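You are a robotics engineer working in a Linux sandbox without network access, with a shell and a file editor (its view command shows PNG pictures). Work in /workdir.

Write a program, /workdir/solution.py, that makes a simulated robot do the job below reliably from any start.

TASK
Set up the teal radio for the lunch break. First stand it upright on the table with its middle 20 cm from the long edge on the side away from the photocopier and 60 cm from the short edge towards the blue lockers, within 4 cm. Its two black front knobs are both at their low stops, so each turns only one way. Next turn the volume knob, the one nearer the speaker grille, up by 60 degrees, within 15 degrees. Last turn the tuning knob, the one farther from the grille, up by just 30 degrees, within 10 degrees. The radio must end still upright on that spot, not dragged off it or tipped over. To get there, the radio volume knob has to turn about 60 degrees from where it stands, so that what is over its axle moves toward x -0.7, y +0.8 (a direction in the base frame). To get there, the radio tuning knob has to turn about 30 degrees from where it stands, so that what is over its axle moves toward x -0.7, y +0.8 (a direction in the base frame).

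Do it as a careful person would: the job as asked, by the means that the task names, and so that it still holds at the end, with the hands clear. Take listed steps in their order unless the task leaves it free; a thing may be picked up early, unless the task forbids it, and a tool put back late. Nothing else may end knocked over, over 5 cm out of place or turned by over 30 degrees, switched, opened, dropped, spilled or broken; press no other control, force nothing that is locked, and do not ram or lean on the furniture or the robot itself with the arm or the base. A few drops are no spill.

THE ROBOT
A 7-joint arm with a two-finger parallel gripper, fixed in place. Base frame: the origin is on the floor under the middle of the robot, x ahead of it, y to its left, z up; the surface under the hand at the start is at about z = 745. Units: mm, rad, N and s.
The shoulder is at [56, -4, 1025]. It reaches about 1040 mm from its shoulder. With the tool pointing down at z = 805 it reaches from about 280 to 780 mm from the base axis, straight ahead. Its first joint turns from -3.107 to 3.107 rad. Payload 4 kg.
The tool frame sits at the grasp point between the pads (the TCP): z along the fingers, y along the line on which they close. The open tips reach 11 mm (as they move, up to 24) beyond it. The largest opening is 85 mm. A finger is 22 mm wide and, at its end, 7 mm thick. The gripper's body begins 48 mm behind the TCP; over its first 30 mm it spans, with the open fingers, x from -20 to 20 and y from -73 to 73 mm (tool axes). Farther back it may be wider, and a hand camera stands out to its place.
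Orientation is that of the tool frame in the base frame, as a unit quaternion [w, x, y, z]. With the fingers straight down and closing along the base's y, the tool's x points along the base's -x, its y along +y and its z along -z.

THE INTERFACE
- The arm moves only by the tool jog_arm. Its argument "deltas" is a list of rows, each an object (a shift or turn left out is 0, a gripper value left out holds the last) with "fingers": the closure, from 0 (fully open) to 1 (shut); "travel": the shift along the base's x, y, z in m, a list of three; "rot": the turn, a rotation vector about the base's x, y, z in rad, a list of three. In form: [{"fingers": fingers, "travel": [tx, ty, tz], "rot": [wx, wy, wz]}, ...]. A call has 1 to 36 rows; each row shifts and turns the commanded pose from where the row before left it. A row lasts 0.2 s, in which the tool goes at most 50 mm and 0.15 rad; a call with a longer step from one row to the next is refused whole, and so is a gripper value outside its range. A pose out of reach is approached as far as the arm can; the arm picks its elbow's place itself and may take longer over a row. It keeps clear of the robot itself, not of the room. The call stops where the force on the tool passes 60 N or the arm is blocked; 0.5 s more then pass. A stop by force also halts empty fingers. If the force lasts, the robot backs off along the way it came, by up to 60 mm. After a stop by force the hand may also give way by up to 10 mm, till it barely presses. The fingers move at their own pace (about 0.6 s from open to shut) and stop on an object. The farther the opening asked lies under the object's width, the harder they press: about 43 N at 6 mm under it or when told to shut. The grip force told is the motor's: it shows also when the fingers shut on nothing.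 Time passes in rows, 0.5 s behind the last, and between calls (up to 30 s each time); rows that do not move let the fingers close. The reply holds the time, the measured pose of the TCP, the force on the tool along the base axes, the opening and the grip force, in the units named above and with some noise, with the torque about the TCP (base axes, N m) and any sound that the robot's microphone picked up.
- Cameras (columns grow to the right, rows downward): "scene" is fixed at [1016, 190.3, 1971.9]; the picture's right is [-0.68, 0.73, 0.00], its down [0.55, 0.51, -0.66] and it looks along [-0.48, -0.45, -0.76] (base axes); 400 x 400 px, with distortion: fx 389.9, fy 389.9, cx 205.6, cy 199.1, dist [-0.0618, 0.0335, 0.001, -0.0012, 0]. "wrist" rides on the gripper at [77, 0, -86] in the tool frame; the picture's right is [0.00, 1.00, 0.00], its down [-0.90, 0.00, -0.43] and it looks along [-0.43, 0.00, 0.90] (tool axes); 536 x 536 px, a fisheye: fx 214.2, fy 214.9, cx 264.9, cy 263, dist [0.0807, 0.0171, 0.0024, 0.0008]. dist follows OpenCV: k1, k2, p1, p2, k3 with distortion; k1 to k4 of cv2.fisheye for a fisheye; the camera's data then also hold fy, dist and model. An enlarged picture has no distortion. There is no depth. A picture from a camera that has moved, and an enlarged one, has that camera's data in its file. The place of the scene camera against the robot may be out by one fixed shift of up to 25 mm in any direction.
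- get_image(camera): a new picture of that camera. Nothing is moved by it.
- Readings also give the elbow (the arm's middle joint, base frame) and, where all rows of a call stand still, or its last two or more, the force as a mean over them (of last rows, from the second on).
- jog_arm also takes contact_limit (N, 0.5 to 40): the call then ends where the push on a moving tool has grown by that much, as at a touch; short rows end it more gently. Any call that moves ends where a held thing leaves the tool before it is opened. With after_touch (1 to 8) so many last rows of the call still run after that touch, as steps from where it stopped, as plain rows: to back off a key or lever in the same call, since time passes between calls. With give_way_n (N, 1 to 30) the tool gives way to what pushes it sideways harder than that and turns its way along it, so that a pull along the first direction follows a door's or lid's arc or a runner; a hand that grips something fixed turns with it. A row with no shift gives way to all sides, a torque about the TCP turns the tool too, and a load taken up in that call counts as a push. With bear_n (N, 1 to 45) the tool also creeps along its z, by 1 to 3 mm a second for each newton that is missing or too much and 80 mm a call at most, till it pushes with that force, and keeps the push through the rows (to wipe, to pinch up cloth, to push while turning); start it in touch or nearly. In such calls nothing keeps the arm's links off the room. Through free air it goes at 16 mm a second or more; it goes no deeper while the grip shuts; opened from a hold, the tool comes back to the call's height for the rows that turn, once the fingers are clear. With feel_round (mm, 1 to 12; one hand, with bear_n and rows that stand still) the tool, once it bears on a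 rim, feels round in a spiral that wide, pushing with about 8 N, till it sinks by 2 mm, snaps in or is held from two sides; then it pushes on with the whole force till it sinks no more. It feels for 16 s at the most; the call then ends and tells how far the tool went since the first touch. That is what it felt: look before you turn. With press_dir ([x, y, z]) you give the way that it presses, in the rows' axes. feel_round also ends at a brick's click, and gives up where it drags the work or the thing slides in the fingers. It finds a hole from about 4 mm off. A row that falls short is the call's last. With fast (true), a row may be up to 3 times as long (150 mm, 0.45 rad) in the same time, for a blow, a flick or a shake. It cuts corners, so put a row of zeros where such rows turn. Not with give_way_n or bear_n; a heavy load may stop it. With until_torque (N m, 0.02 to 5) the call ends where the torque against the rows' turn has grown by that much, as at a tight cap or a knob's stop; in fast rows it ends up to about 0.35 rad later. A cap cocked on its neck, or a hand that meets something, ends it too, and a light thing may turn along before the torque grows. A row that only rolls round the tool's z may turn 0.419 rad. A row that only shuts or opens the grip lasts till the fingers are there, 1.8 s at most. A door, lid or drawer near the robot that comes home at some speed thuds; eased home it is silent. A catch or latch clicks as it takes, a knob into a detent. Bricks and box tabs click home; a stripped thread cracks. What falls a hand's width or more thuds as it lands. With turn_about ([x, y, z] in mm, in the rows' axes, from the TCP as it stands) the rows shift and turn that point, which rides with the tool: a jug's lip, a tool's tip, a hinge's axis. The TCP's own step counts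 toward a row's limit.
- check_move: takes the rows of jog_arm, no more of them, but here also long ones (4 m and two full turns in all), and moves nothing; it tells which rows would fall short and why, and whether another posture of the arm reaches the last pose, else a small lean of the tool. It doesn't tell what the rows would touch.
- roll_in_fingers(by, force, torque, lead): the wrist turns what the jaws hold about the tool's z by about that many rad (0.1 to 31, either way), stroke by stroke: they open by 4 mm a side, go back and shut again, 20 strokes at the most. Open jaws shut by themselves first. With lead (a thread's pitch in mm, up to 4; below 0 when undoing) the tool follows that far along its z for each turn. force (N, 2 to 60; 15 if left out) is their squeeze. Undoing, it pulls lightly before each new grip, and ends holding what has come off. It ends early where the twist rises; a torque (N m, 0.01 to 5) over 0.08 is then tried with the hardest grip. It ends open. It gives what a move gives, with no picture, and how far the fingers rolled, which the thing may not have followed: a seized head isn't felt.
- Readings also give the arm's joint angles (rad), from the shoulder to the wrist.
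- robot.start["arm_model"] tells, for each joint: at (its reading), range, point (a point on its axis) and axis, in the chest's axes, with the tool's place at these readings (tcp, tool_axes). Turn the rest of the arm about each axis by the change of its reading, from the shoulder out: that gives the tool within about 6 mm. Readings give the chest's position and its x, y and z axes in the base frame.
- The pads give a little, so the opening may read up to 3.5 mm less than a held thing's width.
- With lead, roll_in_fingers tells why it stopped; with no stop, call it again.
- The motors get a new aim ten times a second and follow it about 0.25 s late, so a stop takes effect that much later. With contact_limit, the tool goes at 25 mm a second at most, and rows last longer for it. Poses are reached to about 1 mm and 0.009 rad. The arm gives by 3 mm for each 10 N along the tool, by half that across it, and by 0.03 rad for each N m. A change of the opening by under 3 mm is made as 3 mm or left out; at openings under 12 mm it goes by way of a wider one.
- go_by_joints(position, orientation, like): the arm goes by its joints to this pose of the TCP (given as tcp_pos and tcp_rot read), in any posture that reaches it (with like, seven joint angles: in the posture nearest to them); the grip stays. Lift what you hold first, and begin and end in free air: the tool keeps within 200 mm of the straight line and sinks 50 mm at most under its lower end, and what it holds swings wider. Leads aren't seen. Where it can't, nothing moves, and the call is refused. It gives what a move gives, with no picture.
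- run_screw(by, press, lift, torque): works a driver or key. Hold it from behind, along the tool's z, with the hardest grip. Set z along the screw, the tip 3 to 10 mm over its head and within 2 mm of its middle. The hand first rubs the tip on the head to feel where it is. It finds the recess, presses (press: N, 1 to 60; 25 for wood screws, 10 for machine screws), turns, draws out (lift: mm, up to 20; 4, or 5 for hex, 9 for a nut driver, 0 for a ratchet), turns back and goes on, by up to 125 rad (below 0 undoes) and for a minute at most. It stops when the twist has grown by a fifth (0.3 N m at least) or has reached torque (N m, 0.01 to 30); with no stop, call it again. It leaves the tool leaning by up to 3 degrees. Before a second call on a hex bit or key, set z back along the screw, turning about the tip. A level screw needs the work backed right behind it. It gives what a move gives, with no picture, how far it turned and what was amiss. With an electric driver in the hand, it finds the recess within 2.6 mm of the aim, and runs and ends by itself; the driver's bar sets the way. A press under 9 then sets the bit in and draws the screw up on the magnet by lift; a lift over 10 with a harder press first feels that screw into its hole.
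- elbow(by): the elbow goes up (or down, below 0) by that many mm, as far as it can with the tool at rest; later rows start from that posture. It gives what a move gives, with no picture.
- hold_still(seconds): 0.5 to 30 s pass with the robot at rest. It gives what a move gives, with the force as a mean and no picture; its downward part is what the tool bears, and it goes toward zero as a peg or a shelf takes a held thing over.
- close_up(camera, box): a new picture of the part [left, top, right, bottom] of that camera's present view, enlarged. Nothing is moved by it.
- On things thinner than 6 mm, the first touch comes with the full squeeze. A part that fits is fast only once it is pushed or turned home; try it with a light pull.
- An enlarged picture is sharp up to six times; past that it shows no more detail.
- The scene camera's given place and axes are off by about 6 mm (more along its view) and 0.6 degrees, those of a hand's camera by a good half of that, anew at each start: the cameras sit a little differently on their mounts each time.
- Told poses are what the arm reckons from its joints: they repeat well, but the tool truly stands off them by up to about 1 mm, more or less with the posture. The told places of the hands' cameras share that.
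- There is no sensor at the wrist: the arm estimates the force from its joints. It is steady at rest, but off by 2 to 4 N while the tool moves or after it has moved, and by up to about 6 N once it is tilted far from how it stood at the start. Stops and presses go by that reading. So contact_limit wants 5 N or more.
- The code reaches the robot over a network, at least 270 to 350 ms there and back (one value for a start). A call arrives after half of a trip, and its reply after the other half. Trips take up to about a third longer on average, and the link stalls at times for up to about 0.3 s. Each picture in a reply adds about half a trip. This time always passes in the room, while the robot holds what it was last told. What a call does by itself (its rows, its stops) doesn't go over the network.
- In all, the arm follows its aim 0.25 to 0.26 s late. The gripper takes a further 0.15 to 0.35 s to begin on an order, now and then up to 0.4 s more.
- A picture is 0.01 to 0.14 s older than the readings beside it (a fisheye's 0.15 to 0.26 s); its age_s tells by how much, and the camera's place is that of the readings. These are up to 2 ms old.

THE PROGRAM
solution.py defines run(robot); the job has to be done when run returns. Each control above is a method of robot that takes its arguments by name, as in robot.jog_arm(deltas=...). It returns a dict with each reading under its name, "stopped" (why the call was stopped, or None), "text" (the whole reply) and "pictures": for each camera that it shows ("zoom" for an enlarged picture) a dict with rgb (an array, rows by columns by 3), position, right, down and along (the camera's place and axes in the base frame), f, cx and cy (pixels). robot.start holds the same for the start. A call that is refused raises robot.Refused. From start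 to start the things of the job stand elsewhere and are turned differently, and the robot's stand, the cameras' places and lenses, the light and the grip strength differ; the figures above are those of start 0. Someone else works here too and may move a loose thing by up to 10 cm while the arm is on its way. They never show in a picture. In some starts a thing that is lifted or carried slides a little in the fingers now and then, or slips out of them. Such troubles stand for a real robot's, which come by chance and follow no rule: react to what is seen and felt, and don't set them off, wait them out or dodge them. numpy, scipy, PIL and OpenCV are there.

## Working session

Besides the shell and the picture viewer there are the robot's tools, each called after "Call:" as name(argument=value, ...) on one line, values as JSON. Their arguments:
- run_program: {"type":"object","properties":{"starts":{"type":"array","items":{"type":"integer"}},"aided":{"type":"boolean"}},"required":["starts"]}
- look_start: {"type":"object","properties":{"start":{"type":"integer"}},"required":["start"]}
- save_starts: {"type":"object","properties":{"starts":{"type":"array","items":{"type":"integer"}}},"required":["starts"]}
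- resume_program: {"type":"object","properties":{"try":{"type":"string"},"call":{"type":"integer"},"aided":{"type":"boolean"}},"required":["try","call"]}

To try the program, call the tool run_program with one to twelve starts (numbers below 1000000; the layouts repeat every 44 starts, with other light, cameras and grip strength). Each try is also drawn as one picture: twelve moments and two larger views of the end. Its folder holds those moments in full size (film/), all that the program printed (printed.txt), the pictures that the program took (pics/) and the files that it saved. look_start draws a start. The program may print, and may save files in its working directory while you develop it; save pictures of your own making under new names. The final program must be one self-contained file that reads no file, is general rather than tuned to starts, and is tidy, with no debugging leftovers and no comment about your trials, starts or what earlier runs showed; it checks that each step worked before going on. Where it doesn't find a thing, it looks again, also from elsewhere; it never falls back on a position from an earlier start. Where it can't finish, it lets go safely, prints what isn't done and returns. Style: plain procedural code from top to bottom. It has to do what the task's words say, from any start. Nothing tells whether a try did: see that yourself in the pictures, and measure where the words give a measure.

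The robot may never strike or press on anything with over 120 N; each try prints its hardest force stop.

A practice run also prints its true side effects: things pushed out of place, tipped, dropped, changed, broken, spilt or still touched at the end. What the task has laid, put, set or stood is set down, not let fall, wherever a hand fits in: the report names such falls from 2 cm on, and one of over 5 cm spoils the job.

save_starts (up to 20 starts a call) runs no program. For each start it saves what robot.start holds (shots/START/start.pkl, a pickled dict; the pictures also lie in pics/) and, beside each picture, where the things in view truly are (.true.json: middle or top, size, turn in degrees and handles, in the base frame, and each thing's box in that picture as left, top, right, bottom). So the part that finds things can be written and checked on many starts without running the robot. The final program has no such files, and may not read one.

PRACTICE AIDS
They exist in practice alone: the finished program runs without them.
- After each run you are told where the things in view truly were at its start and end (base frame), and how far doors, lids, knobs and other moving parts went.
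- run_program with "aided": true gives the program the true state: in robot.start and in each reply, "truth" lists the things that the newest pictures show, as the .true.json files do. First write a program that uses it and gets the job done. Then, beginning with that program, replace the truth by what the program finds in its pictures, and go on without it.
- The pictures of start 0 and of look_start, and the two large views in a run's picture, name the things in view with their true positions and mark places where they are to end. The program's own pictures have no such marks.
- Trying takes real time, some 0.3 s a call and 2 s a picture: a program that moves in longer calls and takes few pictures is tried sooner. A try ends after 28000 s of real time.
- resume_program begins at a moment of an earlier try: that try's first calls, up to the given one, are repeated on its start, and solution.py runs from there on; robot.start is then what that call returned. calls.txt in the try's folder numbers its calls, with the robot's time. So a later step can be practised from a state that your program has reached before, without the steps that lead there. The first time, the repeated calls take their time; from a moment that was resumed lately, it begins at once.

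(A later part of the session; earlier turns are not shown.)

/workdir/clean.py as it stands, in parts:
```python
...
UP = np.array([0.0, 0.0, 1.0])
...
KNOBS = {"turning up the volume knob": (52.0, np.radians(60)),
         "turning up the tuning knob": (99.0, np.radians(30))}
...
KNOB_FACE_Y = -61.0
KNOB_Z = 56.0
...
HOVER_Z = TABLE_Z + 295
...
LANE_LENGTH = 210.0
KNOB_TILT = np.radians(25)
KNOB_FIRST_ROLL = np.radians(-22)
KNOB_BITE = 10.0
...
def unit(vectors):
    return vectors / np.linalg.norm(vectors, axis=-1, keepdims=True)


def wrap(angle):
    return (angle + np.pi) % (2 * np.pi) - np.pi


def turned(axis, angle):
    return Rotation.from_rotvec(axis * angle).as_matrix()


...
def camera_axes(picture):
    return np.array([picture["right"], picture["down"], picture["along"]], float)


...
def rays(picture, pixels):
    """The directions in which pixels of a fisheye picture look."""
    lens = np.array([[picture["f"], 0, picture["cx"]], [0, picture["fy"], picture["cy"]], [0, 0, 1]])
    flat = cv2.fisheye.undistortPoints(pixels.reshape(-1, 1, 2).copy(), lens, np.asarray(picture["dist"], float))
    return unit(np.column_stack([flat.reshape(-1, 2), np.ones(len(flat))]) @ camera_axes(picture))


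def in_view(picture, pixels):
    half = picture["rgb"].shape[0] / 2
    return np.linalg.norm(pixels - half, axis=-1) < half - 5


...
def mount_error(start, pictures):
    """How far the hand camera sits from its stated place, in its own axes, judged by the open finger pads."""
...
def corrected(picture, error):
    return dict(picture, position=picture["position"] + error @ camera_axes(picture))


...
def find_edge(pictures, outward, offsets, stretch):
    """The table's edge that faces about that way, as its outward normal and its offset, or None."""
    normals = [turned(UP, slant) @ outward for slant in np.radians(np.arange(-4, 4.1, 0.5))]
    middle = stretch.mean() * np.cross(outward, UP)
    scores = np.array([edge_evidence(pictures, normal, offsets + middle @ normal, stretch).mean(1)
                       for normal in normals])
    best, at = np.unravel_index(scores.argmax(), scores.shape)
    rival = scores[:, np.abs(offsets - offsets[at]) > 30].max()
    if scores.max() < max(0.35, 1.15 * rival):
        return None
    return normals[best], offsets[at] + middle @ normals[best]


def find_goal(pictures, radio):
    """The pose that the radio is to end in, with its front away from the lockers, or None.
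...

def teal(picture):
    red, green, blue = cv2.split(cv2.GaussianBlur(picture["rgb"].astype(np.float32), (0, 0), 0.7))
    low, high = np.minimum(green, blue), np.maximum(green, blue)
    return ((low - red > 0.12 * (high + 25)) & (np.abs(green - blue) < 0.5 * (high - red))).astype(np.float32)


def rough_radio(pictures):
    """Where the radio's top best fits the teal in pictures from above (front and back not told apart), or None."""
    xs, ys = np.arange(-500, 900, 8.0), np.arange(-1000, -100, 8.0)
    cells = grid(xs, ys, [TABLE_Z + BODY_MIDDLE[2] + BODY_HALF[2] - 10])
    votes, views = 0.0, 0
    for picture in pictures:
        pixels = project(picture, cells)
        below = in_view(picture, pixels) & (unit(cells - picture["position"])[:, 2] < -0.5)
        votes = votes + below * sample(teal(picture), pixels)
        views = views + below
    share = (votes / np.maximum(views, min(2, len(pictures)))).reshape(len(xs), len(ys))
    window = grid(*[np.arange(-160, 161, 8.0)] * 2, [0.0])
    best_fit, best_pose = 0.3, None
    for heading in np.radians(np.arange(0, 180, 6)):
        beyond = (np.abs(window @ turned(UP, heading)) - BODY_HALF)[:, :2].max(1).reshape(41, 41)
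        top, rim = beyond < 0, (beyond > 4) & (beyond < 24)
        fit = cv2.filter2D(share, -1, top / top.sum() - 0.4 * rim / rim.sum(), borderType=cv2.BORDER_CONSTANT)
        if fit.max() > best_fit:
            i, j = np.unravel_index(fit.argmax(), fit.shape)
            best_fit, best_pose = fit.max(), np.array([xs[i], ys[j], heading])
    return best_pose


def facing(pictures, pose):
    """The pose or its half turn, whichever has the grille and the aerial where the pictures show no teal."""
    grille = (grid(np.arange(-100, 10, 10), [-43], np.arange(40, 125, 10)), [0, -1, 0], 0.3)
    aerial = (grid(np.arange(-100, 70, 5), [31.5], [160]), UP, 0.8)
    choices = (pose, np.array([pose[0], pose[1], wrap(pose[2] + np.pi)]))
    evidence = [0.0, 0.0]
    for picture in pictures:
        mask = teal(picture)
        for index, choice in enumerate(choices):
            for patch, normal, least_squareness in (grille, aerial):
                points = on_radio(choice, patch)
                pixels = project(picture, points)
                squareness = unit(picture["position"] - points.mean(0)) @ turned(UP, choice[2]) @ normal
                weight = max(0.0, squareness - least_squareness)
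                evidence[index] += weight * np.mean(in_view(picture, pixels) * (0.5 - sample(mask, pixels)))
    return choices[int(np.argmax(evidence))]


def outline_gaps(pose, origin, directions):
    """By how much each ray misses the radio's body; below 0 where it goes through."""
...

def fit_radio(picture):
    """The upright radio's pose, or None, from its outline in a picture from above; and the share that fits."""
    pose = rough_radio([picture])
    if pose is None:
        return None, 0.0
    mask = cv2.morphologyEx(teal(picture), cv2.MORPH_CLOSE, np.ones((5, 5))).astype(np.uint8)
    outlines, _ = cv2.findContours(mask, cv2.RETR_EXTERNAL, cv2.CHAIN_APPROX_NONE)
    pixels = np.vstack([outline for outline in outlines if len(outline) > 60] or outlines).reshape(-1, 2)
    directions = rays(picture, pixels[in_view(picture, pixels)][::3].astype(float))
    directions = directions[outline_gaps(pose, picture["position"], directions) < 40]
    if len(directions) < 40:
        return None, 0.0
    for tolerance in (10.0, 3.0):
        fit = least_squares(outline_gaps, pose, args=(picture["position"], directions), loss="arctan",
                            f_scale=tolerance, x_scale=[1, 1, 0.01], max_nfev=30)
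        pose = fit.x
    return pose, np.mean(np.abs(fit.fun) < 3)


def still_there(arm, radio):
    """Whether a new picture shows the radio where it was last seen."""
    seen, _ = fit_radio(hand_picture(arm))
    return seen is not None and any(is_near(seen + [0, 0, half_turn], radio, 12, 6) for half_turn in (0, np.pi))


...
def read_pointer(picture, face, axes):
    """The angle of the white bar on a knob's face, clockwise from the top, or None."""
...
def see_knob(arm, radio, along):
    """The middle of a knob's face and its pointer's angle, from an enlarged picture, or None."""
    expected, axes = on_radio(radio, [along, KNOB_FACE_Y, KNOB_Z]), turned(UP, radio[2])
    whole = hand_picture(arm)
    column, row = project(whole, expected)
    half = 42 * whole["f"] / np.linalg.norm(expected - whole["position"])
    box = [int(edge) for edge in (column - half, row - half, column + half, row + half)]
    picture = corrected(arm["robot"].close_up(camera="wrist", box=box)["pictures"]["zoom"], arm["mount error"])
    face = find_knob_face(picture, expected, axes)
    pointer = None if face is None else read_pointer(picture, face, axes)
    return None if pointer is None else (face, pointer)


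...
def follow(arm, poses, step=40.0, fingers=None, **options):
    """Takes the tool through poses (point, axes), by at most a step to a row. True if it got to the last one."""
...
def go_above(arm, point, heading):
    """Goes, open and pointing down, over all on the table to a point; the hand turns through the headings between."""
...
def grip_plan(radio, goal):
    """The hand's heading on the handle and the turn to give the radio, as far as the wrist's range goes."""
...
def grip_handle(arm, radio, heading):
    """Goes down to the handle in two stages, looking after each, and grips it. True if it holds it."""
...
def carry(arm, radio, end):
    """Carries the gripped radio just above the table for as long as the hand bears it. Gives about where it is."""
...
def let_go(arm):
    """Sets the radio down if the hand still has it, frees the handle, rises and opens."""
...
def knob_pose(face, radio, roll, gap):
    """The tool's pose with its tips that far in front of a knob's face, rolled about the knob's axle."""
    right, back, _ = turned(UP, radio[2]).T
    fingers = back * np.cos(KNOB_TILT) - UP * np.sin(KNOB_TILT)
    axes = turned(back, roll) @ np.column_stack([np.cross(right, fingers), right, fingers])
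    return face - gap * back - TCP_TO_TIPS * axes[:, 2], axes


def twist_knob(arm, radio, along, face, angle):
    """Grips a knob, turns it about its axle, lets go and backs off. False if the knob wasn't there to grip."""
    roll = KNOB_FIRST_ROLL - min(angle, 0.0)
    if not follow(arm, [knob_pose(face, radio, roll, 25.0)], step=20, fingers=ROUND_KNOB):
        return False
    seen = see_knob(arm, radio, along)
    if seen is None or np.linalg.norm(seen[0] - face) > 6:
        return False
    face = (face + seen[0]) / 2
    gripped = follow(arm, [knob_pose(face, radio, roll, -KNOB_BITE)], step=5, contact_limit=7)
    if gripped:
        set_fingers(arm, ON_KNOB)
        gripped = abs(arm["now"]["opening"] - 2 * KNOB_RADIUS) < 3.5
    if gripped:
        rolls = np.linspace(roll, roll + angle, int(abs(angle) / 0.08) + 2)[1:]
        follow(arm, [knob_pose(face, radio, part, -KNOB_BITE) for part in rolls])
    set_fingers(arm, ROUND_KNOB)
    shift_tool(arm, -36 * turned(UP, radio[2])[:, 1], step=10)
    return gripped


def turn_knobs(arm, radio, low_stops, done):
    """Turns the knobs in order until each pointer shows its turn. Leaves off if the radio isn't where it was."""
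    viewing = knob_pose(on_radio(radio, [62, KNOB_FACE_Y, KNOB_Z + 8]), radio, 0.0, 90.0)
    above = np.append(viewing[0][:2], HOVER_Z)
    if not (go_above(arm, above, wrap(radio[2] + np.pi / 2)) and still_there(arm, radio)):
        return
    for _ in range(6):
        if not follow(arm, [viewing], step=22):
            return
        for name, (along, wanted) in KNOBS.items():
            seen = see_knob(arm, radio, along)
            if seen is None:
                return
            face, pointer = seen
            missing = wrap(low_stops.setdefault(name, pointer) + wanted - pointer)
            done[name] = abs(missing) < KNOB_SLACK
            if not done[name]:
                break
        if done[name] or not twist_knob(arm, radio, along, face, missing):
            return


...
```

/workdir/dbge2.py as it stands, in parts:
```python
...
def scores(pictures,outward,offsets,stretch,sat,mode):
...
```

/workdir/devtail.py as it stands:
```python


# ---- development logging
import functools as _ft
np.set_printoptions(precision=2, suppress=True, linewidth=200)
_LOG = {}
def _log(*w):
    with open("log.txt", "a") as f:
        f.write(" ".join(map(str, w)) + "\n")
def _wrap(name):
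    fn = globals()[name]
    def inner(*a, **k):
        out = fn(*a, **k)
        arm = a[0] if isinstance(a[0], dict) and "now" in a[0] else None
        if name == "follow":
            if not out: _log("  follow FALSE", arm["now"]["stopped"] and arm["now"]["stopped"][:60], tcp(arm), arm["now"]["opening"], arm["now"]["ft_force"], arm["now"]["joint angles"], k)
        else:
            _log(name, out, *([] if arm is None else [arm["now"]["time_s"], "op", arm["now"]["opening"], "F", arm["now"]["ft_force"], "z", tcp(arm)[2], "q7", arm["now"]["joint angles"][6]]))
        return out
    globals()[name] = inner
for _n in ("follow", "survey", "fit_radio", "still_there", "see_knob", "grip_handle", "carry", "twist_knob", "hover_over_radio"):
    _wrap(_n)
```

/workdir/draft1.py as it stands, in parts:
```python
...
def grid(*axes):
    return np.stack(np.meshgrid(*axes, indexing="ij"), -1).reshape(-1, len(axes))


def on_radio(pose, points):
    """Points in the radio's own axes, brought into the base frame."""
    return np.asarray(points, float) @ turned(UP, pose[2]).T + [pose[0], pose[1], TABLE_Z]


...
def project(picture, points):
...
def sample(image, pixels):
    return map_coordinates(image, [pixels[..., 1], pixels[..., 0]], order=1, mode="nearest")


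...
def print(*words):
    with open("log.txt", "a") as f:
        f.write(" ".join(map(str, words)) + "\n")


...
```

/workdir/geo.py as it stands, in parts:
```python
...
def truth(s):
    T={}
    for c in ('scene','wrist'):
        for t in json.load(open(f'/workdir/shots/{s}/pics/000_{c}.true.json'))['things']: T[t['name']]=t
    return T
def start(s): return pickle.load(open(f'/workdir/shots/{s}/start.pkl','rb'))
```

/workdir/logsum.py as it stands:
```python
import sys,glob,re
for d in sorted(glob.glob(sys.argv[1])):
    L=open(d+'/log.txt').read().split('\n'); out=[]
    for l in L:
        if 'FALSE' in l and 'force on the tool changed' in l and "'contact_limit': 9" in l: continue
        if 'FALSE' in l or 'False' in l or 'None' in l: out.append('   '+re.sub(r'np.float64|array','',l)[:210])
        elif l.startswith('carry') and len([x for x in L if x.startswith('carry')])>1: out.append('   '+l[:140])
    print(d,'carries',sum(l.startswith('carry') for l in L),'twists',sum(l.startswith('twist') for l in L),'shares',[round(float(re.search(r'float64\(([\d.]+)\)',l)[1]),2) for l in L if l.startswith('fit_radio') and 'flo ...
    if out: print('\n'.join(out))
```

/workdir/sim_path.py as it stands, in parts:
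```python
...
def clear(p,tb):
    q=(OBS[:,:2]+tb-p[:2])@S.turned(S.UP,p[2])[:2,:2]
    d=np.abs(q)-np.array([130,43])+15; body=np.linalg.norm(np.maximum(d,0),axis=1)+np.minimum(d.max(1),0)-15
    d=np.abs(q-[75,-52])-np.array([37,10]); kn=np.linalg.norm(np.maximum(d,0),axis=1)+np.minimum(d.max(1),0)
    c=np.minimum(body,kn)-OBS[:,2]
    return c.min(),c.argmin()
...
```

```bash
cd /workdir && cat > lp.py <<'EOF'
import json,numpy as np
from PIL import Image
def load(f):
    j=json.load(open(f[:-4]+'.json')); p={k:(np.array(v,float) if isinstance(v,list) else v) for k,v in j.items()}
    p['rgb']=np.array(Image.open(f).convert('RGB')); return p
EOF
python - <<'EOF'
import clean as S, numpy as np, cv2
from lp import load
from PIL import Image
top=[];bot=[]
for n in ('016','020','048','051'):
    p=load(f'runs/011_start18/pics/{n}_wrist.png'); m=S.teal(p)
    top.append(p['rgb'][40:400,110:420]); bot.append((np.dstack([m]*3)*255).astype(np.uint8)[40:400,110:420])
print(p.keys())
Image.fromarray(np.vstack([np.hstack(top),np.hstack(bot)])).save('m1.png')
EOF
```

```text
dict_keys(['position', 'right', 'down', 'along', 'f', 'cx', 'cy', 'fy', 'dist', 'model', 'age_s', 'rgb'])
```

View /workdir/m1.png

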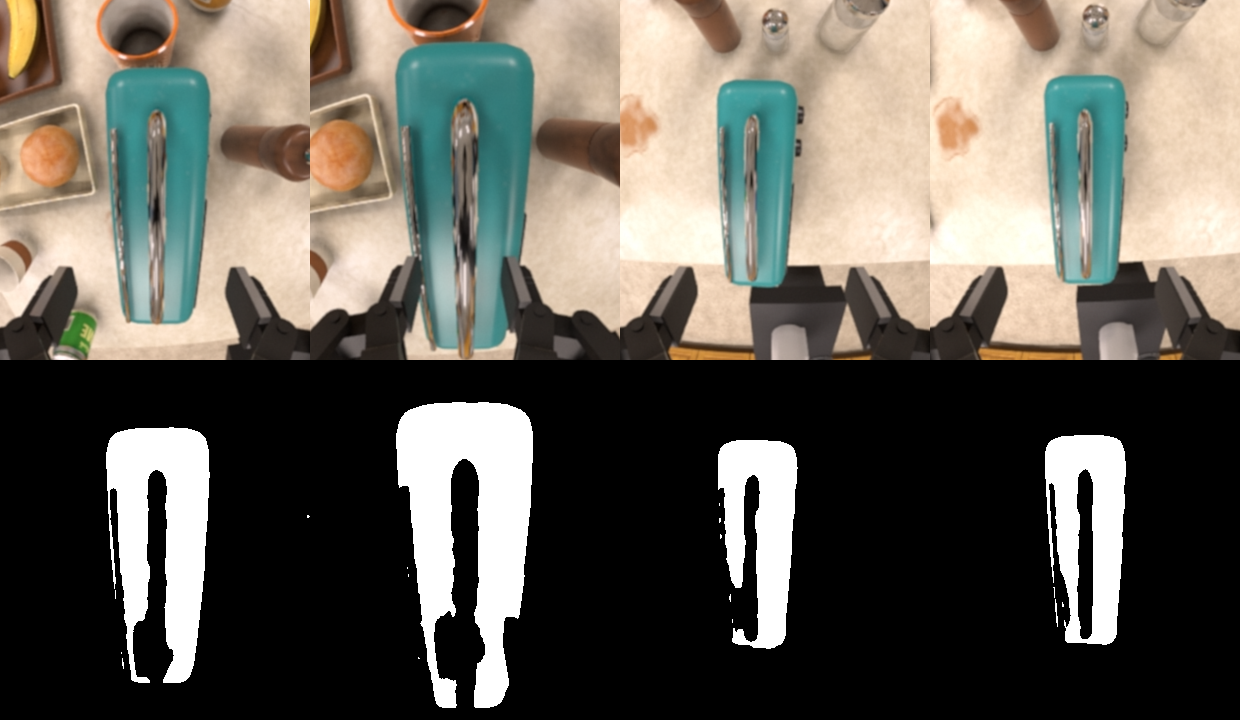

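```bash
cd /workdir && cat > test2.py <<'EOF'
import sys,glob,re,numpy as np,cv2,importlib
from lp import load
from geo import truth
import clean as S
from clean import *
np.set_printoptions(precision=2,suppress=True,linewidth=200)
def lay(s):
    for k in (s%44,s%44+44):
        try:
            t=truth(k)
            if 'radio' in t: return np.array([*t['radio']['centre'][:2],np.radians(t['radio']['yaw'])])
        except FileNotFoundError: pass
def tops(pat):
    out=[]
    for d in sorted(glob.glob(pat)):
        s=int(d.split('start')[-1]); P=[load(f) for f in sorted(glob.glob(d+'/pics/*_wrist.png'))]
        w=P[0]; tool=np.array([[-1,0,0],[0,1,0],[0,0,-1.]])
        # tool frame of the start picture from the known mounting
        ax=camera_axes(w); m=np.array([[0,1,0],[-0.9023,0,-0.4311],[-0.4311,0,0.9023]])
        import pickle
        st=pickle.load(open(f'shots/{s%44}/start.pkl','rb')); sw=st['pictures']['wrist']
        st=dict(st,pictures={'wrist':dict(w,**{k:sw[k] for k in('position','right','down','along')})})
        e=mount_error(st,P[1:4]); P=[corrected(p,e) for p in P]
        out.append((d,s,e,P))
    return out
def teal_wb(picture):
    rgb=cv2.GaussianBlur(picture["rgb"].astype(np.float32), (0, 0), 0.7)
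    bright=rgb[rgb.min(2)>np.percentile(rgb.min(2),75)]
    cast=np.median(bright/bright.mean(1,keepdims=True),0)
    red, green, blue = cv2.split(rgb/(cast/np.array([1.035,1.01,0.955],np.float32)))
    low, high = np.minimum(green, blue), np.maximum(green, blue)
    return ((low - red > TH * (high + 25)) & (np.abs(green - blue) < 0.5 * (high - red))).astype(np.float32)
def fit_hull(picture):
    pose = rough_radio([picture])
    if pose is None: return None, 0.0
    outlines, _ = cv2.findContours(S.teal(picture).astype(np.uint8), cv2.RETR_EXTERNAL, cv2.CHAIN_APPROX_NONE)
    pixels = np.vstack([o for o in outlines if len(o) > 30] or outlines).reshape(-1, 2)
    directions = rays(picture, pixels[in_view(picture, pixels)].astype(float))
    directions = directions[(outline_gaps(pose, picture["position"], directions) < 30)&(directions[:,2]<-.2)]
    if len(directions) < 40: return None, 0.0
    hull=directions[cv2.convexHull((directions[:,:2]/directions[:,2:]).astype(np.float32),returnPoints=False).ravel()]
    directions=unit(np.vstack([np.linspace(a,b,int(np.linalg.norm(a-b)/0.015)+1,endpoint=False) for a,b in zip(hull,np.roll(hull,1,0))]))
    for tolerance in (10.0, 3.0):
        fit = least_squares(outline_gaps, pose, args=(picture["position"], directions), loss="arctan", f_scale=tolerance, x_scale=[1, 1, 0.01], max_nfev=30)
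        pose = fit.x
    return pose, np.mean(np.abs(fit.fun) < 3)
if __name__=='__main__':
  D=tops('runs/01[01]_*'); teal0=S.teal
  for name,tl,TH,fn in (('old',teal0,0,fit_radio),('hull',teal0,0,fit_hull),('wb',teal_wb,.12,fit_radio),('wb hull',teal_wb,.12,fit_hull),('wb.08 hull',teal_wb,.08,fit_hull)):
    S.teal=tl; R={0:[],1:[],2:[]}; sh=[]
    for d,s,e,P in D:
        r=lay(s); first=True
        for p in P[4:]:
            z=p['position'][2]; kind=0 if z>1100 else 1 if z>1050 else 2
            if z<980 or z>1200: continue
            q,share=fn(p)
            if kind==0 and q is not None and np.hypot(*(p['position'][:2]-q[:2]))<130: sh.append(share)
            if first: R[kind].append([np.hypot(*(q-r)[:2]),np.degrees(abs(wrap(2*(q[2]-r[2]))/2)),share])
            if kind==2: first=False
    print(name,'| min hover shares',np.sort(sh)[:4])
    for k in R: a=np.array(R[k]); print('   ',k,len(a),'mean',a.mean(0),'max',a.max(0)[:2],'minshare',a[:,2].min().round(2))
EOF
python test2.py
```

```text
old | min hover shares [0.36 0.46 0.51 0.53]
    0 19 mean [1.71 0.4  0.95] max [3.07 1.03] minshare 0.7
    1 18 mean [1.68 0.5  0.57] max [3.46 2.65] minshare 0.42
    2 18 mean [1.87 0.74 0.45] max [3.99 2.52] minshare 0.35
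hull | min hover shares [0.7  0.72 0.77 0.79]
    0 19 mean [1.67 0.4  0.98] max [3.38 0.98] minshare 0.82
    1 18 mean [1.57 0.4  0.96] max [3.31 0.85] minshare 0.64
    2 18 mean [1.94 0.69 0.93] max [4.07 1.6 ] minshare 0.64
wb | min hover shares [0.71 0.74 0.76 0.77]
    0 19 mean [1.67 0.35 0.98] max [3.08 0.67] minshare 0.91
    1 18 mean [1.55 0.38 0.59] max [3.49 0.82] minshare 0.58
    2 18 mean [1.62 0.36 0.51] max [3.73 0.81] minshare 0.45
wb hull | min hover shares [0.7  0.82 0.83 0.85]
    0 19 mean [1.75 0.39 0.98] max [3.3  0.71] minshare 0.7
    1 18 mean [1.66 0.4  0.97] max [3.48 0.79] minshare 0.63
    2 18 mean [2.01 0.68 0.87] max [4.11 1.48] minshare 0.51
wb.08 hull | min hover shares [0.69 0.77 0.83 0.85]
    0 19 mean [1.81 0.4  0.97] max [3.37 0.7 ] minshare 0.69
    1 18 mean [1.68 0.36 0.96] max [3.52 0.8 ] minshare 0.67
    2 18 mean [2.22 0.87 0.76] max [4.81 3.12] minshare 0.48
```

```bash
cd /workdir && python - <<'EOF'
s=open('clean.py').read()
a=s.index('def teal('); b=s.index('def rough_radio(')
s=s[:a]+'''def teal(picture):
    """1 where the picture is teal, once the colour cast of its bright parts is taken out, else 0."""
    colours = cv2.GaussianBlur(picture["rgb"].astype(np.float32), (0, 0), 0.7)
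    bright = colours[colours.min(2) >= np.percentile(colours.min(2), 75)]
    red, green, blue = cv2.split(colours / np.median(bright / bright.mean(1, keepdims=True), 0))
    low, high = np.minimum(green, blue), np.maximum(green, blue)
    return ((low - red > 0.16 * (high + 25)) & (high - low < 0.5 * (high - red))).astype(np.float32)


'''+s[b:]
a=s.index('def fit_radio('); b=s.index('def still_there(')
s=s[:a]+'''def teal_outline(picture, pose):
    """Evenly spaced rays round the convex hull of the teal near a radio pose, or None."""
    patches, _ = cv2.findContours(teal(picture).astype(np.uint8), cv2.RETR_EXTERNAL, cv2.CHAIN_APPROX_NONE)
    pixels = np.vstack([patch for patch in patches if len(patch) > 30] or patches).reshape(-1, 2)
    directions = rays(picture, pixels.astype(float))
    directions = directions[(outline_gaps(pose, picture["position"], directions) < 30) & (directions[:, 2] < -0.2)]
    if len(directions) < 100:
        return None
    flat = (directions[:, :2] / directions[:, 2:]).astype(np.float32)
    corners = directions[cv2.convexHull(flat, returnPoints=False).ravel()]
    return unit(np.vstack([np.linspace(a, b, int(np.linalg.norm(a - b) / 0.015) + 1, endpoint=False)
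                           for a, b in zip(corners, np.roll(corners, 1, 0))]))


def fit_radio(picture):
    """The upright radio's pose, or None, from its outline in a picture from above; and the share that fits."""
    pose = rough_radio([picture])
    directions = None if pose is None else teal_outline(picture, pose)
    if directions is None:
        return None, 0.0
    for tolerance in (10.0, 3.0):
        fit = least_squares(outline_gaps, pose, args=(picture["position"], directions), loss="arctan",
                            f_scale=tolerance, x_scale=[1, 1, 0.01], max_nfev=30)
        pose = fit.x
    return pose, np.mean(np.abs(fit.fun) < 3)


'''+s[b:]
open('clean.py','w').write(s)
EOF
cat > test3.py <<'EOF'
import sys
from test2 import *
import inspect
src=inspect.getsource(S.facing).replace('def facing','def facing_m').replace('return choices[int(np.argmax(evidence))]','return choices[int(np.argmax(evidence))],abs(evidence[0]-evidence[1])')
exec(src,S.__dict__)
src=inspect.getsource(S.find_edge).replace('    if scores.max() <','    EL.append([scores.max(),scores.max()/rival])\n    if scores.max() <'); S.EL=[]; exec(src,S.__dict__)
from sim_path import lay as LAY
TB={s:tb for s,tb,r in LAY}
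D=tops(sys.argv[1]); R={0:[],1:[],2:[]}; sh=[]; mg=[]; ro=[]; go=[]
for d,s,e,P in D:
    r=lay(s); first=True
    q=rough_radio(P[1:4]); q,m=S.facing_m(P[1:4],q); ro.append([np.hypot(*(q-r)[:2]),np.degrees(abs(wrap(q[2]-r[2]))),m])
    S.EL.clear(); g=find_goal(P[1:4],q); go.append([*(g[:2]-TB[s%44]-[0,200]),np.degrees(g[2])+90,*np.ravel(S.EL)])
    for p in P[4:]:
        z=p['position'][2]; kind=0 if z>1100 else 1 if z>1050 else 2
        if z<980 or z>1200: continue
        q,share=fit_radio(p)
        if kind==0 and np.hypot(*(p['position'][:2]-q[:2]))<130: sh.append(share); mg.append(S.facing_m([p],q)[1])
        if first: R[kind].append([np.hypot(*(q-r)[:2]),np.degrees(abs(wrap(2*(q[2]-r[2]))/2)),share])
        if kind==2: first=False
print('min hover shares',np.sort(sh)[:5],'facing margins',np.sort(mg)[:5],len(mg))
for k in R: a=np.array(R[k]); print('   ',k,len(a),'mean',a.mean(0),'max',a.max(0)[:2],'minshare',a[:,2].min().round(2))
print('rough max',np.max(ro,0),'min',np.min(ro,0)); print('goal min',np.min(go,0),'max',np.max(go,0))
EOF
python test3.py 'runs/01[01]_*'
```

```text
min hover shares [0.7  0.85 0.85 0.86 0.86] facing margins [0.07 0.07 0.08 0.08 0.08] 73
    0 19 mean [1.73 0.37 0.98] max [3.26 0.62] minshare 0.7
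    1 18 mean [1.64 0.39 0.98] max [3.65 0.79] minshare 0.63
    2 18 mean [1.92 0.63 0.94] max [3.88 1.31] minshare 0.54
rough max [21.38  5.    0.36] min [1.   0.   0.01]
goal min [-6.47 -8.   -0.5   0.75  1.62  0.72  1.4 ] max [6.   0.8  0.   0.99 2.36 0.89 2.1 ]
```

```bash
cd /workdir && cat > test4.py <<'EOF'
from test2 import *
from PIL import Image
def tealness(picture):
    colours = cv2.GaussianBlur(picture["rgb"].astype(np.float32), (0, 0), 0.7)
    bright = colours[colours.min(2) >= np.percentile(colours.min(2), 75)]
    red, green, blue = cv2.split(colours / np.median(bright / bright.mean(1, keepdims=True), 0))
    low, high = np.minimum(green, blue), np.maximum(green, blue)
    return (low-red)/(high+25)
D=tops('runs/01[01]_*'); out=[]; 
for d,s,e,P in D:
    r=lay(s); first=True; L=[]
    for i,p in enumerate(P[4:]):
        z=p['position'][2]
        if z<1050: first=False
        if not 1100<z<1200: continue
        if not (first or i==len(P)-5): continue
        q,share=fit_radio(p); t=r[2] if first else -np.pi/2
        if abs(wrap(q[2]-t))>1.5: q[2]+=np.pi
        T=tealness(p); row=[]
        for img in (teal(p),np.clip(T/0.3,0,1),np.clip(T/0.45,0,1)):
            v=[]
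            for sg in (1,-1):
                pts=on_radio(q,sg*grid(np.arange(-100,70,5),[31.5],[0])+[0,0,160]); v.append(sample(img,project(p,pts)).mean())
            row+=[v[1]-v[0]]
        out.append(row)
out=np.array(out); print(len(out)); print(np.sort(out,0)[:6].T); print(out.mean(0))
EOF
python test4.py
```

```text
37
[[0.88 0.94 0.98 0.98 0.99 0.99]
 [0.72 0.76 0.77 0.77 0.78 0.79]
 [0.73 0.77 0.77 0.78 0.78 0.79]]
[0.99 0.82 0.84]
```

```bash
cd /workdir && cat clean.py devtail.py > solution.py && python - <<'EOF'
from sim_path import *
rng=np.random.default_rng(0); res=[]
for s,tb,r in lay:
    for i in range(200):
        a=rng.uniform(0,6.28); d=rng.uniform(40,100); q=r+[d*np.cos(a),d*np.sin(a),0]
        if clear(q,tb)[0]<10 or q[1]-tb[1]>400-45: continue
        res.append([np.hypot(q[0]-60,q[1]),s,*q[:2],np.degrees(q[2]),*tb])
res=np.array(res); res=res[res[:,0].argsort()]; np.set_printoptions(precision=0,suppress=True)
print(np.percentile(res[:,0],[0,1,5,95,99,100])); print(res[:3]); print(res[-12::3])
print(sorted((round(np.hypot(r[0]-60,r[1])),s) for s,tb,r in lay)[::43])
EOF
```

```text
[250. 314. 363. 613. 648. 687.]
[[ 250.   37.   96. -247.   19.  100. -600.]
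 [ 254.   37.  107. -249.   19.  100. -600.]
 [ 256.   37.  106. -252.   19.  100. -600.]]
[[ 668.   28.  391. -580. -102.  150. -600.]
 [ 671.   38.  459. -540.  162.  200. -650.]
 [ 675.   28.  368. -600. -102.  150. -600.]
 [ 677.   28.  377. -598. -102.  150. -600.]]
[(313, 37), (675, 18)]
```

```bash
cd /workdir && cat > stage.py <<'EOF'


# ---- staged troubles
_run, _survey, _hover, _still, _knobs = run, survey, hover_over_radio, still_there, turn_knobs
def run(robot):
    arm = {"robot": robot, "now": robot.start, "mount error": np.zeros(3)}
    radio, goal = _survey(arm)
    n = {"survey": 0, "hover": 0, "still": 0, "knobs": 0}
    g = globals()
    if np.hypot(radio[0] - 60, radio[1]) < 335:
        radio = _hover(arm, radio, goal)
        grip_handle(arm, radio, grip_plan(radio, goal)[0])
        g["LANE_LENGTH"] = 999
        carry(arm, radio, np.array([100, -250, radio[2]])); let_go(arm)
        g["LANE_LENGTH"] = 210
        _log("STAGED NEAR")
    else:
        def survey(arm):
            n["survey"] += 1
            r, gl = _survey(arm) if n["survey"] > 1 else (radio, goal)
            return r + ([-70, 70, 0.4] if n["survey"] == 1 else 0), gl
        def hover(arm, r, gl):
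            n["hover"] += 1
            r = _hover(arm, r, gl); side = turned(UP, r[2])[:, 1]
            return r + {1: 95 * side, 2: -24 * side}.get(n["hover"], 0)
        def still(arm, r):
            n["still"] += 1
            return _still(arm, r) or n["still"] == 2
        def knobs(arm, r, *a):
            n["knobs"] += 1
            if n["knobs"] == 2: g["still_there"] = lambda *a: True
            _knobs(arm, r + {1: np.array([60, 50, 0]), 2: np.array([-50, 40, 0])}.get(n["knobs"], 0), *a)
            g["still_there"] = _still
        g.update(survey=survey, hover_over_radio=hover, still_there=still, turn_knobs=knobs)
    class R:
        Refused = robot.Refused
        def __getattr__(self, k): return getattr(robot, k)
    rr = R()
    g["_first"] = arm
    src_arm = arm
    _go = g["survey"]
    def first_survey(a):
        a["now"] = src_arm["now"]; a["mount error"] = src_arm["mount error"]; g["survey"] = _go
        return _go(a)
    g["survey"] = first_survey
    _run(robot)
EOF
cat clean.py devtail.py stage.py > solution.py && python -c "import solution"
```

```text
(no output)
```

Call:
run_program(starts=[37,3,36])

```text
start 37: the program ran to its end; ended at 175 s after 115 calls; force stops 0; side effects: none; picture: runs/012_start37/film.png
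truly, at the start (base frame, mm): radio middle [167.0, -294.0, 841.0], turned 19.0 degrees; lunch table top [100.0, -600.0, 745.0], turned -90.0 degrees; radio volume knob middle [233.0, -326.0, 801.0], turned to 0.0 degrees (shut 0.0, open 270.0); radio tuning knob middle [277.0, -311.0, 801.0], turned to 0.0 degrees (shut 0.0, open 270.0); empty lime can middle [500.0, -320.0, 806.0], turned -90.0 degrees; paper cup middle [570.0, -500.0, 790.0], turned -90.0 degrees
truly, at the end (base frame, mm): radio middle [94.0, -406.0, 841.0], turned -90.0 degrees; lunch table top [100.0, -600.0, 745.0], turned -90.0 degrees; radio volume knob middle [43.0, -458.0, 801.0], turned to 60.0 degrees (shut 0.0, open 270.0); radio tuning knob middle [43.0, -505.0, 801.0], turned to 29.8 degrees (shut 0.0, open 270.0); pepper mill middle [180.0, -630.0, 835.0], turned -90.0 degrees; salt shaker middle [100.0, -620.0, 789.0], turned -90.0 degrees; sugar pourer middle [0.0, -640.0, 812.0], turned -90.0 degrees
truly, parts that move: radio volume knob turns from 0 (shut) to 270 (open) degrees: 0 at the start, 0 to 60 on the way, 60 at the end; radio tuning knob turns from 0 (shut) to 270 (open) degrees: 0 at the start, 0 to 29.9 on the way, 29.8 at the end; label maker h key slides from 0 (shut) to 2 (open) mm: -0 at the start, -0 to -0 on the way, -0 at the end; label maker j key slides from 0 (shut) to 2 (open) mm: -0 at the start, -0 to -0 on the way, -0 at the end; label maker k key slides from 0 (shut) to 2 (open) mm: -0 at the start, -0 to -0 on the way, -0 at the end; label maker l key slides from 0 (shut) to 2 (open) mm: -0 at the start, -0 to -0 on the way, -0 at the end; label maker v key slides from 0 (shut) to 2 (open) mm: -0 at the start, -0 to -0 on the way, -0 at the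 end; label maker b key slides from 0 (shut) to 2 (open) mm: -0 at the start, -0 to -0 on the way, -0 at the end
The radio stands on its spot, with both knobs turned up.

start 3: the program ran to its end; ended at 145 s after 89 calls; force stops 0; side effects: none; picture: runs/012_start3/film.png
truly, at the start (base frame, mm): radio middle [373.0, -391.0, 841.0], turned -126.0 degrees; lunch table top [200.0, -650.0, 745.0], turned -90.0 degrees; radio volume knob middle [301.0, -403.0, 801.0], turned to 0.0 degrees (shut 0.0, open 270.0); radio tuning knob middle [273.0, -441.0, 801.0], turned to 0.0 degrees (shut 0.0, open 270.0); sugar pourer middle [100.0, -690.0, 812.0], turned -90.0 degrees; empty cherry can middle [-220.0, -350.0, 806.0], turned -40.0 degrees; label maker e key middle [-248.0, -465.0, 774.0], slid to -0.0 (shut 0.0, open 2.0); label maker w key middle [-248.0, -445.0, 774.0], slid to -0.0 (shut 0.0, open 2.0); label maker r key middle [-248.0, -485.0, 774.0], slid to -0.0 (shut 0.0, open 2.0); salt shaker middle [200.0, -670.0, 789.0], turned -90.0 degrees; label maker q key middle [-248.0, -425.0, 774.0], slid to -0.0 (shut 0.0, open 2.0); label maker t key middle [-248.0, -505.0, 774.0], slid to -0.0 (shut 0.0, open 2.0); label maker y key middle [-248.0, -525.0, 774.0], slid to -0.0 (shut 0.0, open 2.0); label maker u key middle [-248.0, -545.0, 774.0], slid to -0.0 (shut 0.0, open 2.0); label maker middle [-263.0, -515.0, 776.0], turned -90.0 degrees; label maker s key middle [-268.0, -455.0, 774.0], slid to -0.0 (shut 0.0, open 2.0)
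truly, at the end (base frame, mm): radio middle [205.0, -451.0, 841.0], turned -91.0 degrees; lunch table top [200.0, -650.0, 745.0], turned -90.0 degrees; radio volume knob middle [152.0, -502.0, 801.0], turned to 61.4 degrees (shut 0.0, open 270.0); radio tuning knob middle [151.0, -549.0, 801.0], turned to 31.4 degrees (shut 0.0, open 270.0); pepper mill middle [280.0, -680.0, 835.0], turned -90.0 degrees; salt shaker middle [200.0, -670.0, 789.0], turned -90.0 degrees; sugar pourer middle [100.0, -690.0, 812.0], turned -90.0 degrees
truly, parts that move: radio volume knob turns from 0 (shut) to 270 (open) degrees: 0 at the start, 0 to 61.4 on the way, 61.4 at the end; radio tuning knob turns from 0 (shut) to 270 (open) degrees: 0 at the start, 0 to 31.4 on the way, 31.4 at the end; label maker e key slides from 0 (shut) to 2 (open) mm: -0 at the start, -0 to -0 on the way, -0 at the end; label maker w key slides from 0 (shut) to 2 (open) mm: -0 at the start, -0 to -0 on the way, -0 at the end; label maker r key slides from 0 (shut) to 2 (open) mm: -0 at the start, -0 to -0 on the way, -0 at the end; label maker q key slides from 0 (shut) to 2 (open) mm: -0 at the start, -0 to -0 on the way, -0 at the end; label maker t key slides from 0 (shut) to 2 (open) mm: -0 at the start, -0 to -0 on the way, -0 at the end; label maker y key slides from 0 (shut) to 2 (open) mm: -0 at the start, -0 to -0 on the way, -0 at the end
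The radio stands on its spot, with both knobs turned up.

start 36: the program ran to its end; ended at 154 s after 90 calls; force stops 0; side effects: none; picture: runs/012_start36/film.png
truly, at the start (base frame, mm): radio middle [373.0, -411.0, 841.0], turned 140.0 degrees; lunch table top [150.0, -650.0, 745.0], turned -90.0 degrees; radio volume knob middle [366.0, -339.0, 801.0], turned to 0.0 degrees (shut 0.0, open 270.0); radio tuning knob middle [330.0, -309.0, 801.0], turned to 0.0 degrees (shut 0.0, open 270.0); pepper mill middle [230.0, -680.0, 835.0], turned -90.0 degrees; salt shaker middle [150.0, -670.0, 789.0], turned -90.0 degrees; sugar pourer middle [50.0, -690.0, 812.0], turned -90.0 degrees
truly, at the end (base frame, mm): radio middle [145.0, -448.0, 841.0], turned -91.0 degrees; lunch table top [150.0, -650.0, 745.0], turned -90.0 degrees; radio volume knob middle [92.0, -499.0, 801.0], turned to 60.4 degrees (shut 0.0, open 270.0); radio tuning knob middle [91.0, -546.0, 801.0], turned to 29.9 degrees (shut 0.0, open 270.0); pepper mill middle [230.0, -680.0, 835.0], turned -90.0 degrees; salt shaker middle [150.0, -670.0, 789.0], turned -90.0 degrees; sugar pourer middle [50.0, -690.0, 812.0], turned -90.0 degrees
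truly, parts that move: radio volume knob turns from 0 (shut) to 270 (open) degrees: 0 at the start, 0 to 60.5 on the way, 60.4 at the end; radio tuning knob turns from 0 (shut) to 270 (open) degrees: 0 at the start, 0 to 29.9 on the way, 29.9 at the end; label maker f key slides from 0 (shut) to 2 (open) mm: -0 at the start, -0 to -0 on the way, -0 at the end; label maker g key slides from 0 (shut) to 2 (open) mm: -0 at the start, -0 to -0 on the way, -0 at the end; label maker h key slides from 0 (shut) to 2 (open) mm: -0 at the start, -0 to -0 on the way, -0 at the end; label maker d key slides from 0 (shut) to 2 (open) mm: -0 at the start, -0 to -0 on the way, -0 at the end; label maker j key slides from 0 (shut) to 2 (open) mm: -0 at the start, -0 to -0 on the way, -0 at the end; label maker x key slides from 0 (shut) to 2 (open) mm: -0 at the start, -0 to -0 on the way, -0 at the end
The radio stands on its spot, with both knobs turned up.
```

```bash
cd /workdir && ls runs | tail -5 && python logsum.py 'runs/012_*' && grep -n STAGED runs/012_*/log.txt; wc -l clean.py solution.py
```

```text
011_start41
011_start5
012_start3
012_start36
012_start37
runs/012_start3 carries 1 twists 2 shares [0.72, 1.0, 0.94, 0.95, 1.0, 0.96, 0.97, 1.0, 1.0, 0.98, 1.0, 1.0]
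   still_there False 20.6 op 85.2 F [-0.7, 2.3, -1.7] z 982.2 q7 -1.461
   grip_handle False 20.6 op 85.2 F [-0.7, 2.3, -1.7] z 982.2 q7 -1.461
   still_there False 29.2 op 85.2 F [1.3, 1.2, -2.3] z 982.3 q7 -1.431
     follow FALSE stopped in row 8: the force on the tool changed by as much a [ 353.7 -377.6  954.8] 47.2 [-0.1, 0.6, 0.4] [-1.131, 0.506, -0.339, 1.524, 0.176, 1.14, -1.436] {'step': 5, 'contact_limit': 8}
   grip_handle False 34.3 op 47.2 F [-0.1, 0.6, 0.4] z 954.8 q7 -1.436
   still_there False 71.6 op 85.2 F [-0.4, -0.1, -1.9] z 1039.4 q7 1.161
   see_knob None 83.9 op 85.2 F [-2.9, -0.2, -0.6] z 817.4 q7 2.011
runs/012_start36 carries 1 twists 2 shares [0.99, 1.0, 0.95, 0.96, 1.0, 1.0, 0.98, 1.0, 0.97, 1.0, 1.0, 1.0]
   still_there False 21.2 op 85.3 F [0.7, 0.2, 0.7] z 981.6 q7 -2.693
   grip_handle False 21.2 op 85.3 F [0.7, 0.2, 0.7] z 981.6 q7 -2.693
   still_there False 34.6 op 85.3 F [-0.6, -0.1, 0.6] z 981.9 q7 -0.091
     follow FALSE stopped in row 9: the force on the tool changed by as much a [ 388.6 -391.9  955.6] 47.3 [0.2, -0.1, 1.8] [-1.23, 0.632, -0.621, 1.393, 0.377, 1.232, -0.119] {'step': 5, 'contact_limit': 8}
   grip_handle False 39.5 op 47.3 F [0.2, -0.1, 1.8] z 955.6 q7 -0.119
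   still_there False 84.1 op 85.3 F [0.9, 0.3, 0.7] z 1040.9 q7 1.33
   see_knob None 96.2 op 85.3 F [0.3, -2.7, 2.5] z 819.2 q7 2.089
runs/012_start37 carries 5 twists 2 shares [1.0, 1.0, 1.0, 1.0, 1.0, 1.0, 1.0, 1.0, 1.0, 0.98, 1.0, 1.0]
   carry [  99.3  -249.7     0.33] 28.6 op 11.7 F [0.0, -0.3, -9.4] z 960.6 q7 1.749
     follow FALSE stopped in row 7: the held thing left the tool; the commande [  98.3 -406.7  961.1] 0.0 [0.3, 0.7, 0.7] [-1.237, 0.323, 0.321, 1.773, -0.119, 1.058, 0.96] {}
   carry [  98.3  -406.7    -0.64] 68.6 op 0.0 F [0.3, 0.7, 0.7] z 961.1 q7 0.96
     follow FALSE stopped in row 4: the held thing left the tool; the commande [ 101.  -404.2  960.4] 0.0 [0.2, 1.2, 1.1] [-1.253, 0.325, 0.293, 1.768, -0.108, 1.07, 1.173] {'step': 5}
   carry [ 101.   -404.2    -0.42] 85.6 op 0.0 F [0.2, 1.2, 1.1] z 960.4 q7 1.173
   carry [ 102.2  -399.7    -0.43] 100.3 op 9.9 F [0.1, -0.3, 0.5] z 962.9 q7 1.145
     follow FALSE stopped in row 1: the held thing left the tool; the commande [ 102.2 -399.4  959.7] 0.0 [0.3, 0.8, 1.3] [-1.241, 0.314, 0.304, 1.789, -0.112, 1.056, 1.147] {'step': 4, 'contact_limit': 9}
   carry [  95.2  -406.5    -1.57] 120.3 op 12.1 F [0.8, -0.5, 2.1] z 962.7 q7 0.129
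     follow FALSE stopped in row 1: the held thing left the tool; the commande [  94.9 -406.2  959.7] 0.0 [0.3, -0.9, 2.3] [-1.079, 0.353, 0.557, 1.768, -0.213, 1.089, 0.133] {'step': 4, 'contact_limit': 9}
runs/012_start37/log.txt:10:STAGED NEAR
  606 clean.py
  674 solution.py
 1280 total
```

```bash
cd /workdir && python - <<'EOF'
s=open('clean.py').read()
def rep(a,b):
    global s
    assert s.count(a)==1,(a,s.count(a)); s=s.replace(a,b)
rep('''    """The middle of a knob's face and its pointer's angle, from an enlarged picture, or None."""''',
    '''    """The middle of a knob's face and its pointer's angle, from an enlarged picture; None for what isn't seen."""''')
rep('''    pointer = None if face is None else read_pointer(picture, face, axes)
    return None if pointer is None else (face, pointer)
''','''    return face, None if face is None else read_pointer(picture, face, axes)
''')
rep('''KNOB_TILT = np.radians(25)
''','''KNOB_VIEWS = ([62, -151, 64], [30, -170, 100], [85, -165, 90])  # the fingertips, in the radio's own axes
KNOB_TILT = np.radians(25)
''')
rep('''    seen = see_knob(arm, radio, along)
    if seen is None or np.linalg.norm(seen[0] - face) > 6:
        return False
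    face = (face + seen[0]) / 2
''','''    from_near, _ = see_knob(arm, radio, along)
    if from_near is None or np.linalg.norm(from_near - face) > 6:
        return False
    face = (face + from_near) / 2
''')
rep('''def twist_knob(''','''def look_for_knob(arm, radio, along):
    """Looks at a knob from before it, from more spots if need be. Gives its face and its pointer's angle, or None."""
    for spot in KNOB_VIEWS:
        if not follow(arm, [knob_pose(on_radio(radio, spot), radio, 0.0, 0.0)], step=22):
            break
        face, pointer = see_knob(arm, radio, along)
        if pointer is not None:
            return face, pointer
    return None


def twist_knob(''')
rep('''    viewing = knob_pose(on_radio(radio, [62, KNOB_FACE_Y, KNOB_Z + 8]), radio, 0.0, 90.0)
    above = np.append(viewing[0][:2], HOVER_Z)
    if not (go_above(arm, above, wrap(radio[2] + np.pi / 2)) and still_there(arm, radio)):
        return
    for _ in range(6):
        if not follow(arm, [viewing], step=22):
            return
        for name, (along, wanted) in KNOBS.items():
            seen = see_knob(arm, radio, along)
''','''    first_view, _ = knob_pose(on_radio(radio, KNOB_VIEWS[0]), radio, 0.0, 0.0)
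    if not (go_above(arm, [*first_view[:2], HOVER_Z], wrap(radio[2] + np.pi / 2)) and still_there(arm, radio)):
        return
    for _ in range(6):
        for name, (along, wanted) in KNOBS.items():
            seen = look_for_knob(arm, radio, along)
''')
open('clean.py','w').write(s)
EOF
cat > stage2.py <<'EOF'


# ---- staged: knob views fail in turn
_see, _count = see_knob, [0]
def see_knob(arm, radio, along):
    _count[0] += 1
    face, pointer = _see(arm, radio, along)
    return (face, None) if _count[0] in (1, 5, 6, 8, 9) else (face, pointer)
EOF
awk 'length>120{print FILENAME": "FNR}' clean.py; cat clean.py devtail.py stage2.py > solution.py && python -c "import solution"
```

```text
(no output)
```

Call:
run_program(starts=[30,0])

```text
start 30: the program ran to its end; ended at 102 s after 72 calls; force stops 0; side effects: none; picture: runs/013_start30/film.png
truly, at the start (base frame, mm): radio middle [373.0, -520.0, 841.0], turned -24.0 degrees; lunch table top [150.0, -650.0, 745.0], turned -90.0 degrees; radio volume knob middle [399.0, -588.0, 801.0], turned to 0.0 degrees (shut 0.0, open 270.0); radio tuning knob middle [442.0, -608.0, 801.0], turned to 0.0 degrees (shut 0.0, open 270.0); empty lime can middle [550.0, -370.0, 806.0], turned -90.0 degrees
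truly, at the end (base frame, mm): radio middle [144.0, -452.0, 841.0], turned -92.0 degrees; lunch table top [150.0, -650.0, 745.0], turned -90.0 degrees; radio volume knob middle [91.0, -503.0, 801.0], turned to 60.2 degrees (shut 0.0, open 270.0); radio tuning knob middle [90.0, -550.0, 801.0], turned to 29.5 degrees (shut 0.0, open 270.0); pepper mill middle [230.0, -680.0, 835.0], turned -90.0 degrees; salt shaker middle [150.0, -670.0, 789.0], turned -90.0 degrees; sugar pourer middle [50.0, -690.0, 812.0], turned -90.0 degrees
truly, parts that move: radio volume knob turns from 0 (shut) to 270 (open) degrees: 0 at the start, 0 to 60.2 on the way, 60.2 at the end; radio tuning knob turns from 0 (shut) to 270 (open) degrees: 0 at the start, 0 to 29.7 on the way, 29.5 at the end; label maker t key slides from 0 (shut) to 2 (open) mm: -0 at the start, -0 to -0 on the way, -0 at the end; label maker y key slides from 0 (shut) to 2 (open) mm: -0 at the start, -0 to -0 on the way, -0 at the end; label maker r key slides from 0 (shut) to 2 (open) mm: -0 at the start, -0 to -0 on the way, -0 at the end; label maker u key slides from 0 (shut) to 2 (open) mm: -0 at the start, -0 to -0 on the way, -0 at the end; label maker e key slides from 0 (shut) to 2 (open) mm: -0 at the start, -0 to -0 on the way, -0 at the end; label maker i key slides from 0 (shut) to 2 (open) mm: -0 at the start, -0 to -0 on the way, -0 at the end
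The radio stands on its spot, with both knobs turned up.

start 0: the program ran to its end; ended at 138 s after 89 calls; force stops 0; side effects: none; picture: runs/013_start0/film.png
truly, at the start (base frame, mm): radio middle [259.0, -340.0, 841.0], turned 131.0 degrees; lunch table top [100.0, -650.0, 745.0], turned -90.0 degrees; radio volume knob middle [263.0, -267.0, 801.0], turned to 0.0 degrees (shut 0.0, open 270.0); radio tuning knob middle [233.0, -232.0, 801.0], turned to 0.0 degrees (shut 0.0, open 270.0); empty lime can middle [500.0, -370.0, 806.0], turned -90.0 degrees; paper cup middle [570.0, -550.0, 790.0], turned -90.0 degrees; bread roll middle [455.0, -700.0, 772.0]; pepper mill middle [180.0, -680.0, 835.0], turned -90.0 degrees
truly, at the end (base frame, mm): radio middle [98.0, -455.0, 841.0], turned -90.0 degrees; lunch table top [100.0, -650.0, 745.0], turned -90.0 degrees; radio volume knob middle [46.0, -506.0, 801.0], turned to 59.8 degrees (shut 0.0, open 270.0); radio tuning knob middle [46.0, -553.0, 801.0], turned to 30.4 degrees (shut 0.0, open 270.0); pepper mill middle [180.0, -680.0, 835.0], turned -90.0 degrees; salt shaker middle [100.0, -670.0, 789.0], turned -90.0 degrees; sugar pourer middle [0.0, -690.0, 812.0], turned -90.0 degrees
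truly, parts that move: radio volume knob turns from 0 (shut) to 270 (open) degrees: 0 at the start, 0 to 59.8 on the way, 59.8 at the end; radio tuning knob turns from 0 (shut) to 270 (open) degrees: 0 at the start, 0 to 30.4 on the way, 30.4 at the end; label maker h key slides from 0 (shut) to 2 (open) mm: -0 at the start, -0 to -0 on the way, -0 at the end; label maker j key slides from 0 (shut) to 2 (open) mm: -0 at the start, -0 to -0 on the way, -0 at the end; label maker k key slides from 0 (shut) to 2 (open) mm: -0 at the start, -0 to -0 on the way, -0 at the end; label maker l key slides from 0 (shut) to 2 (open) mm: -0 at the start, -0 to -0 on the way, -0 at the end; label maker v key slides from 0 (shut) to 2 (open) mm: -0 at the start, -0 to -0 on the way, -0 at the end; label maker c key slides from 0 (shut) to 2 (open) mm: -0 at the start, -0 to -0 on the way, -0 at the end
The radio stands on its spot, with both knobs turned up.
```

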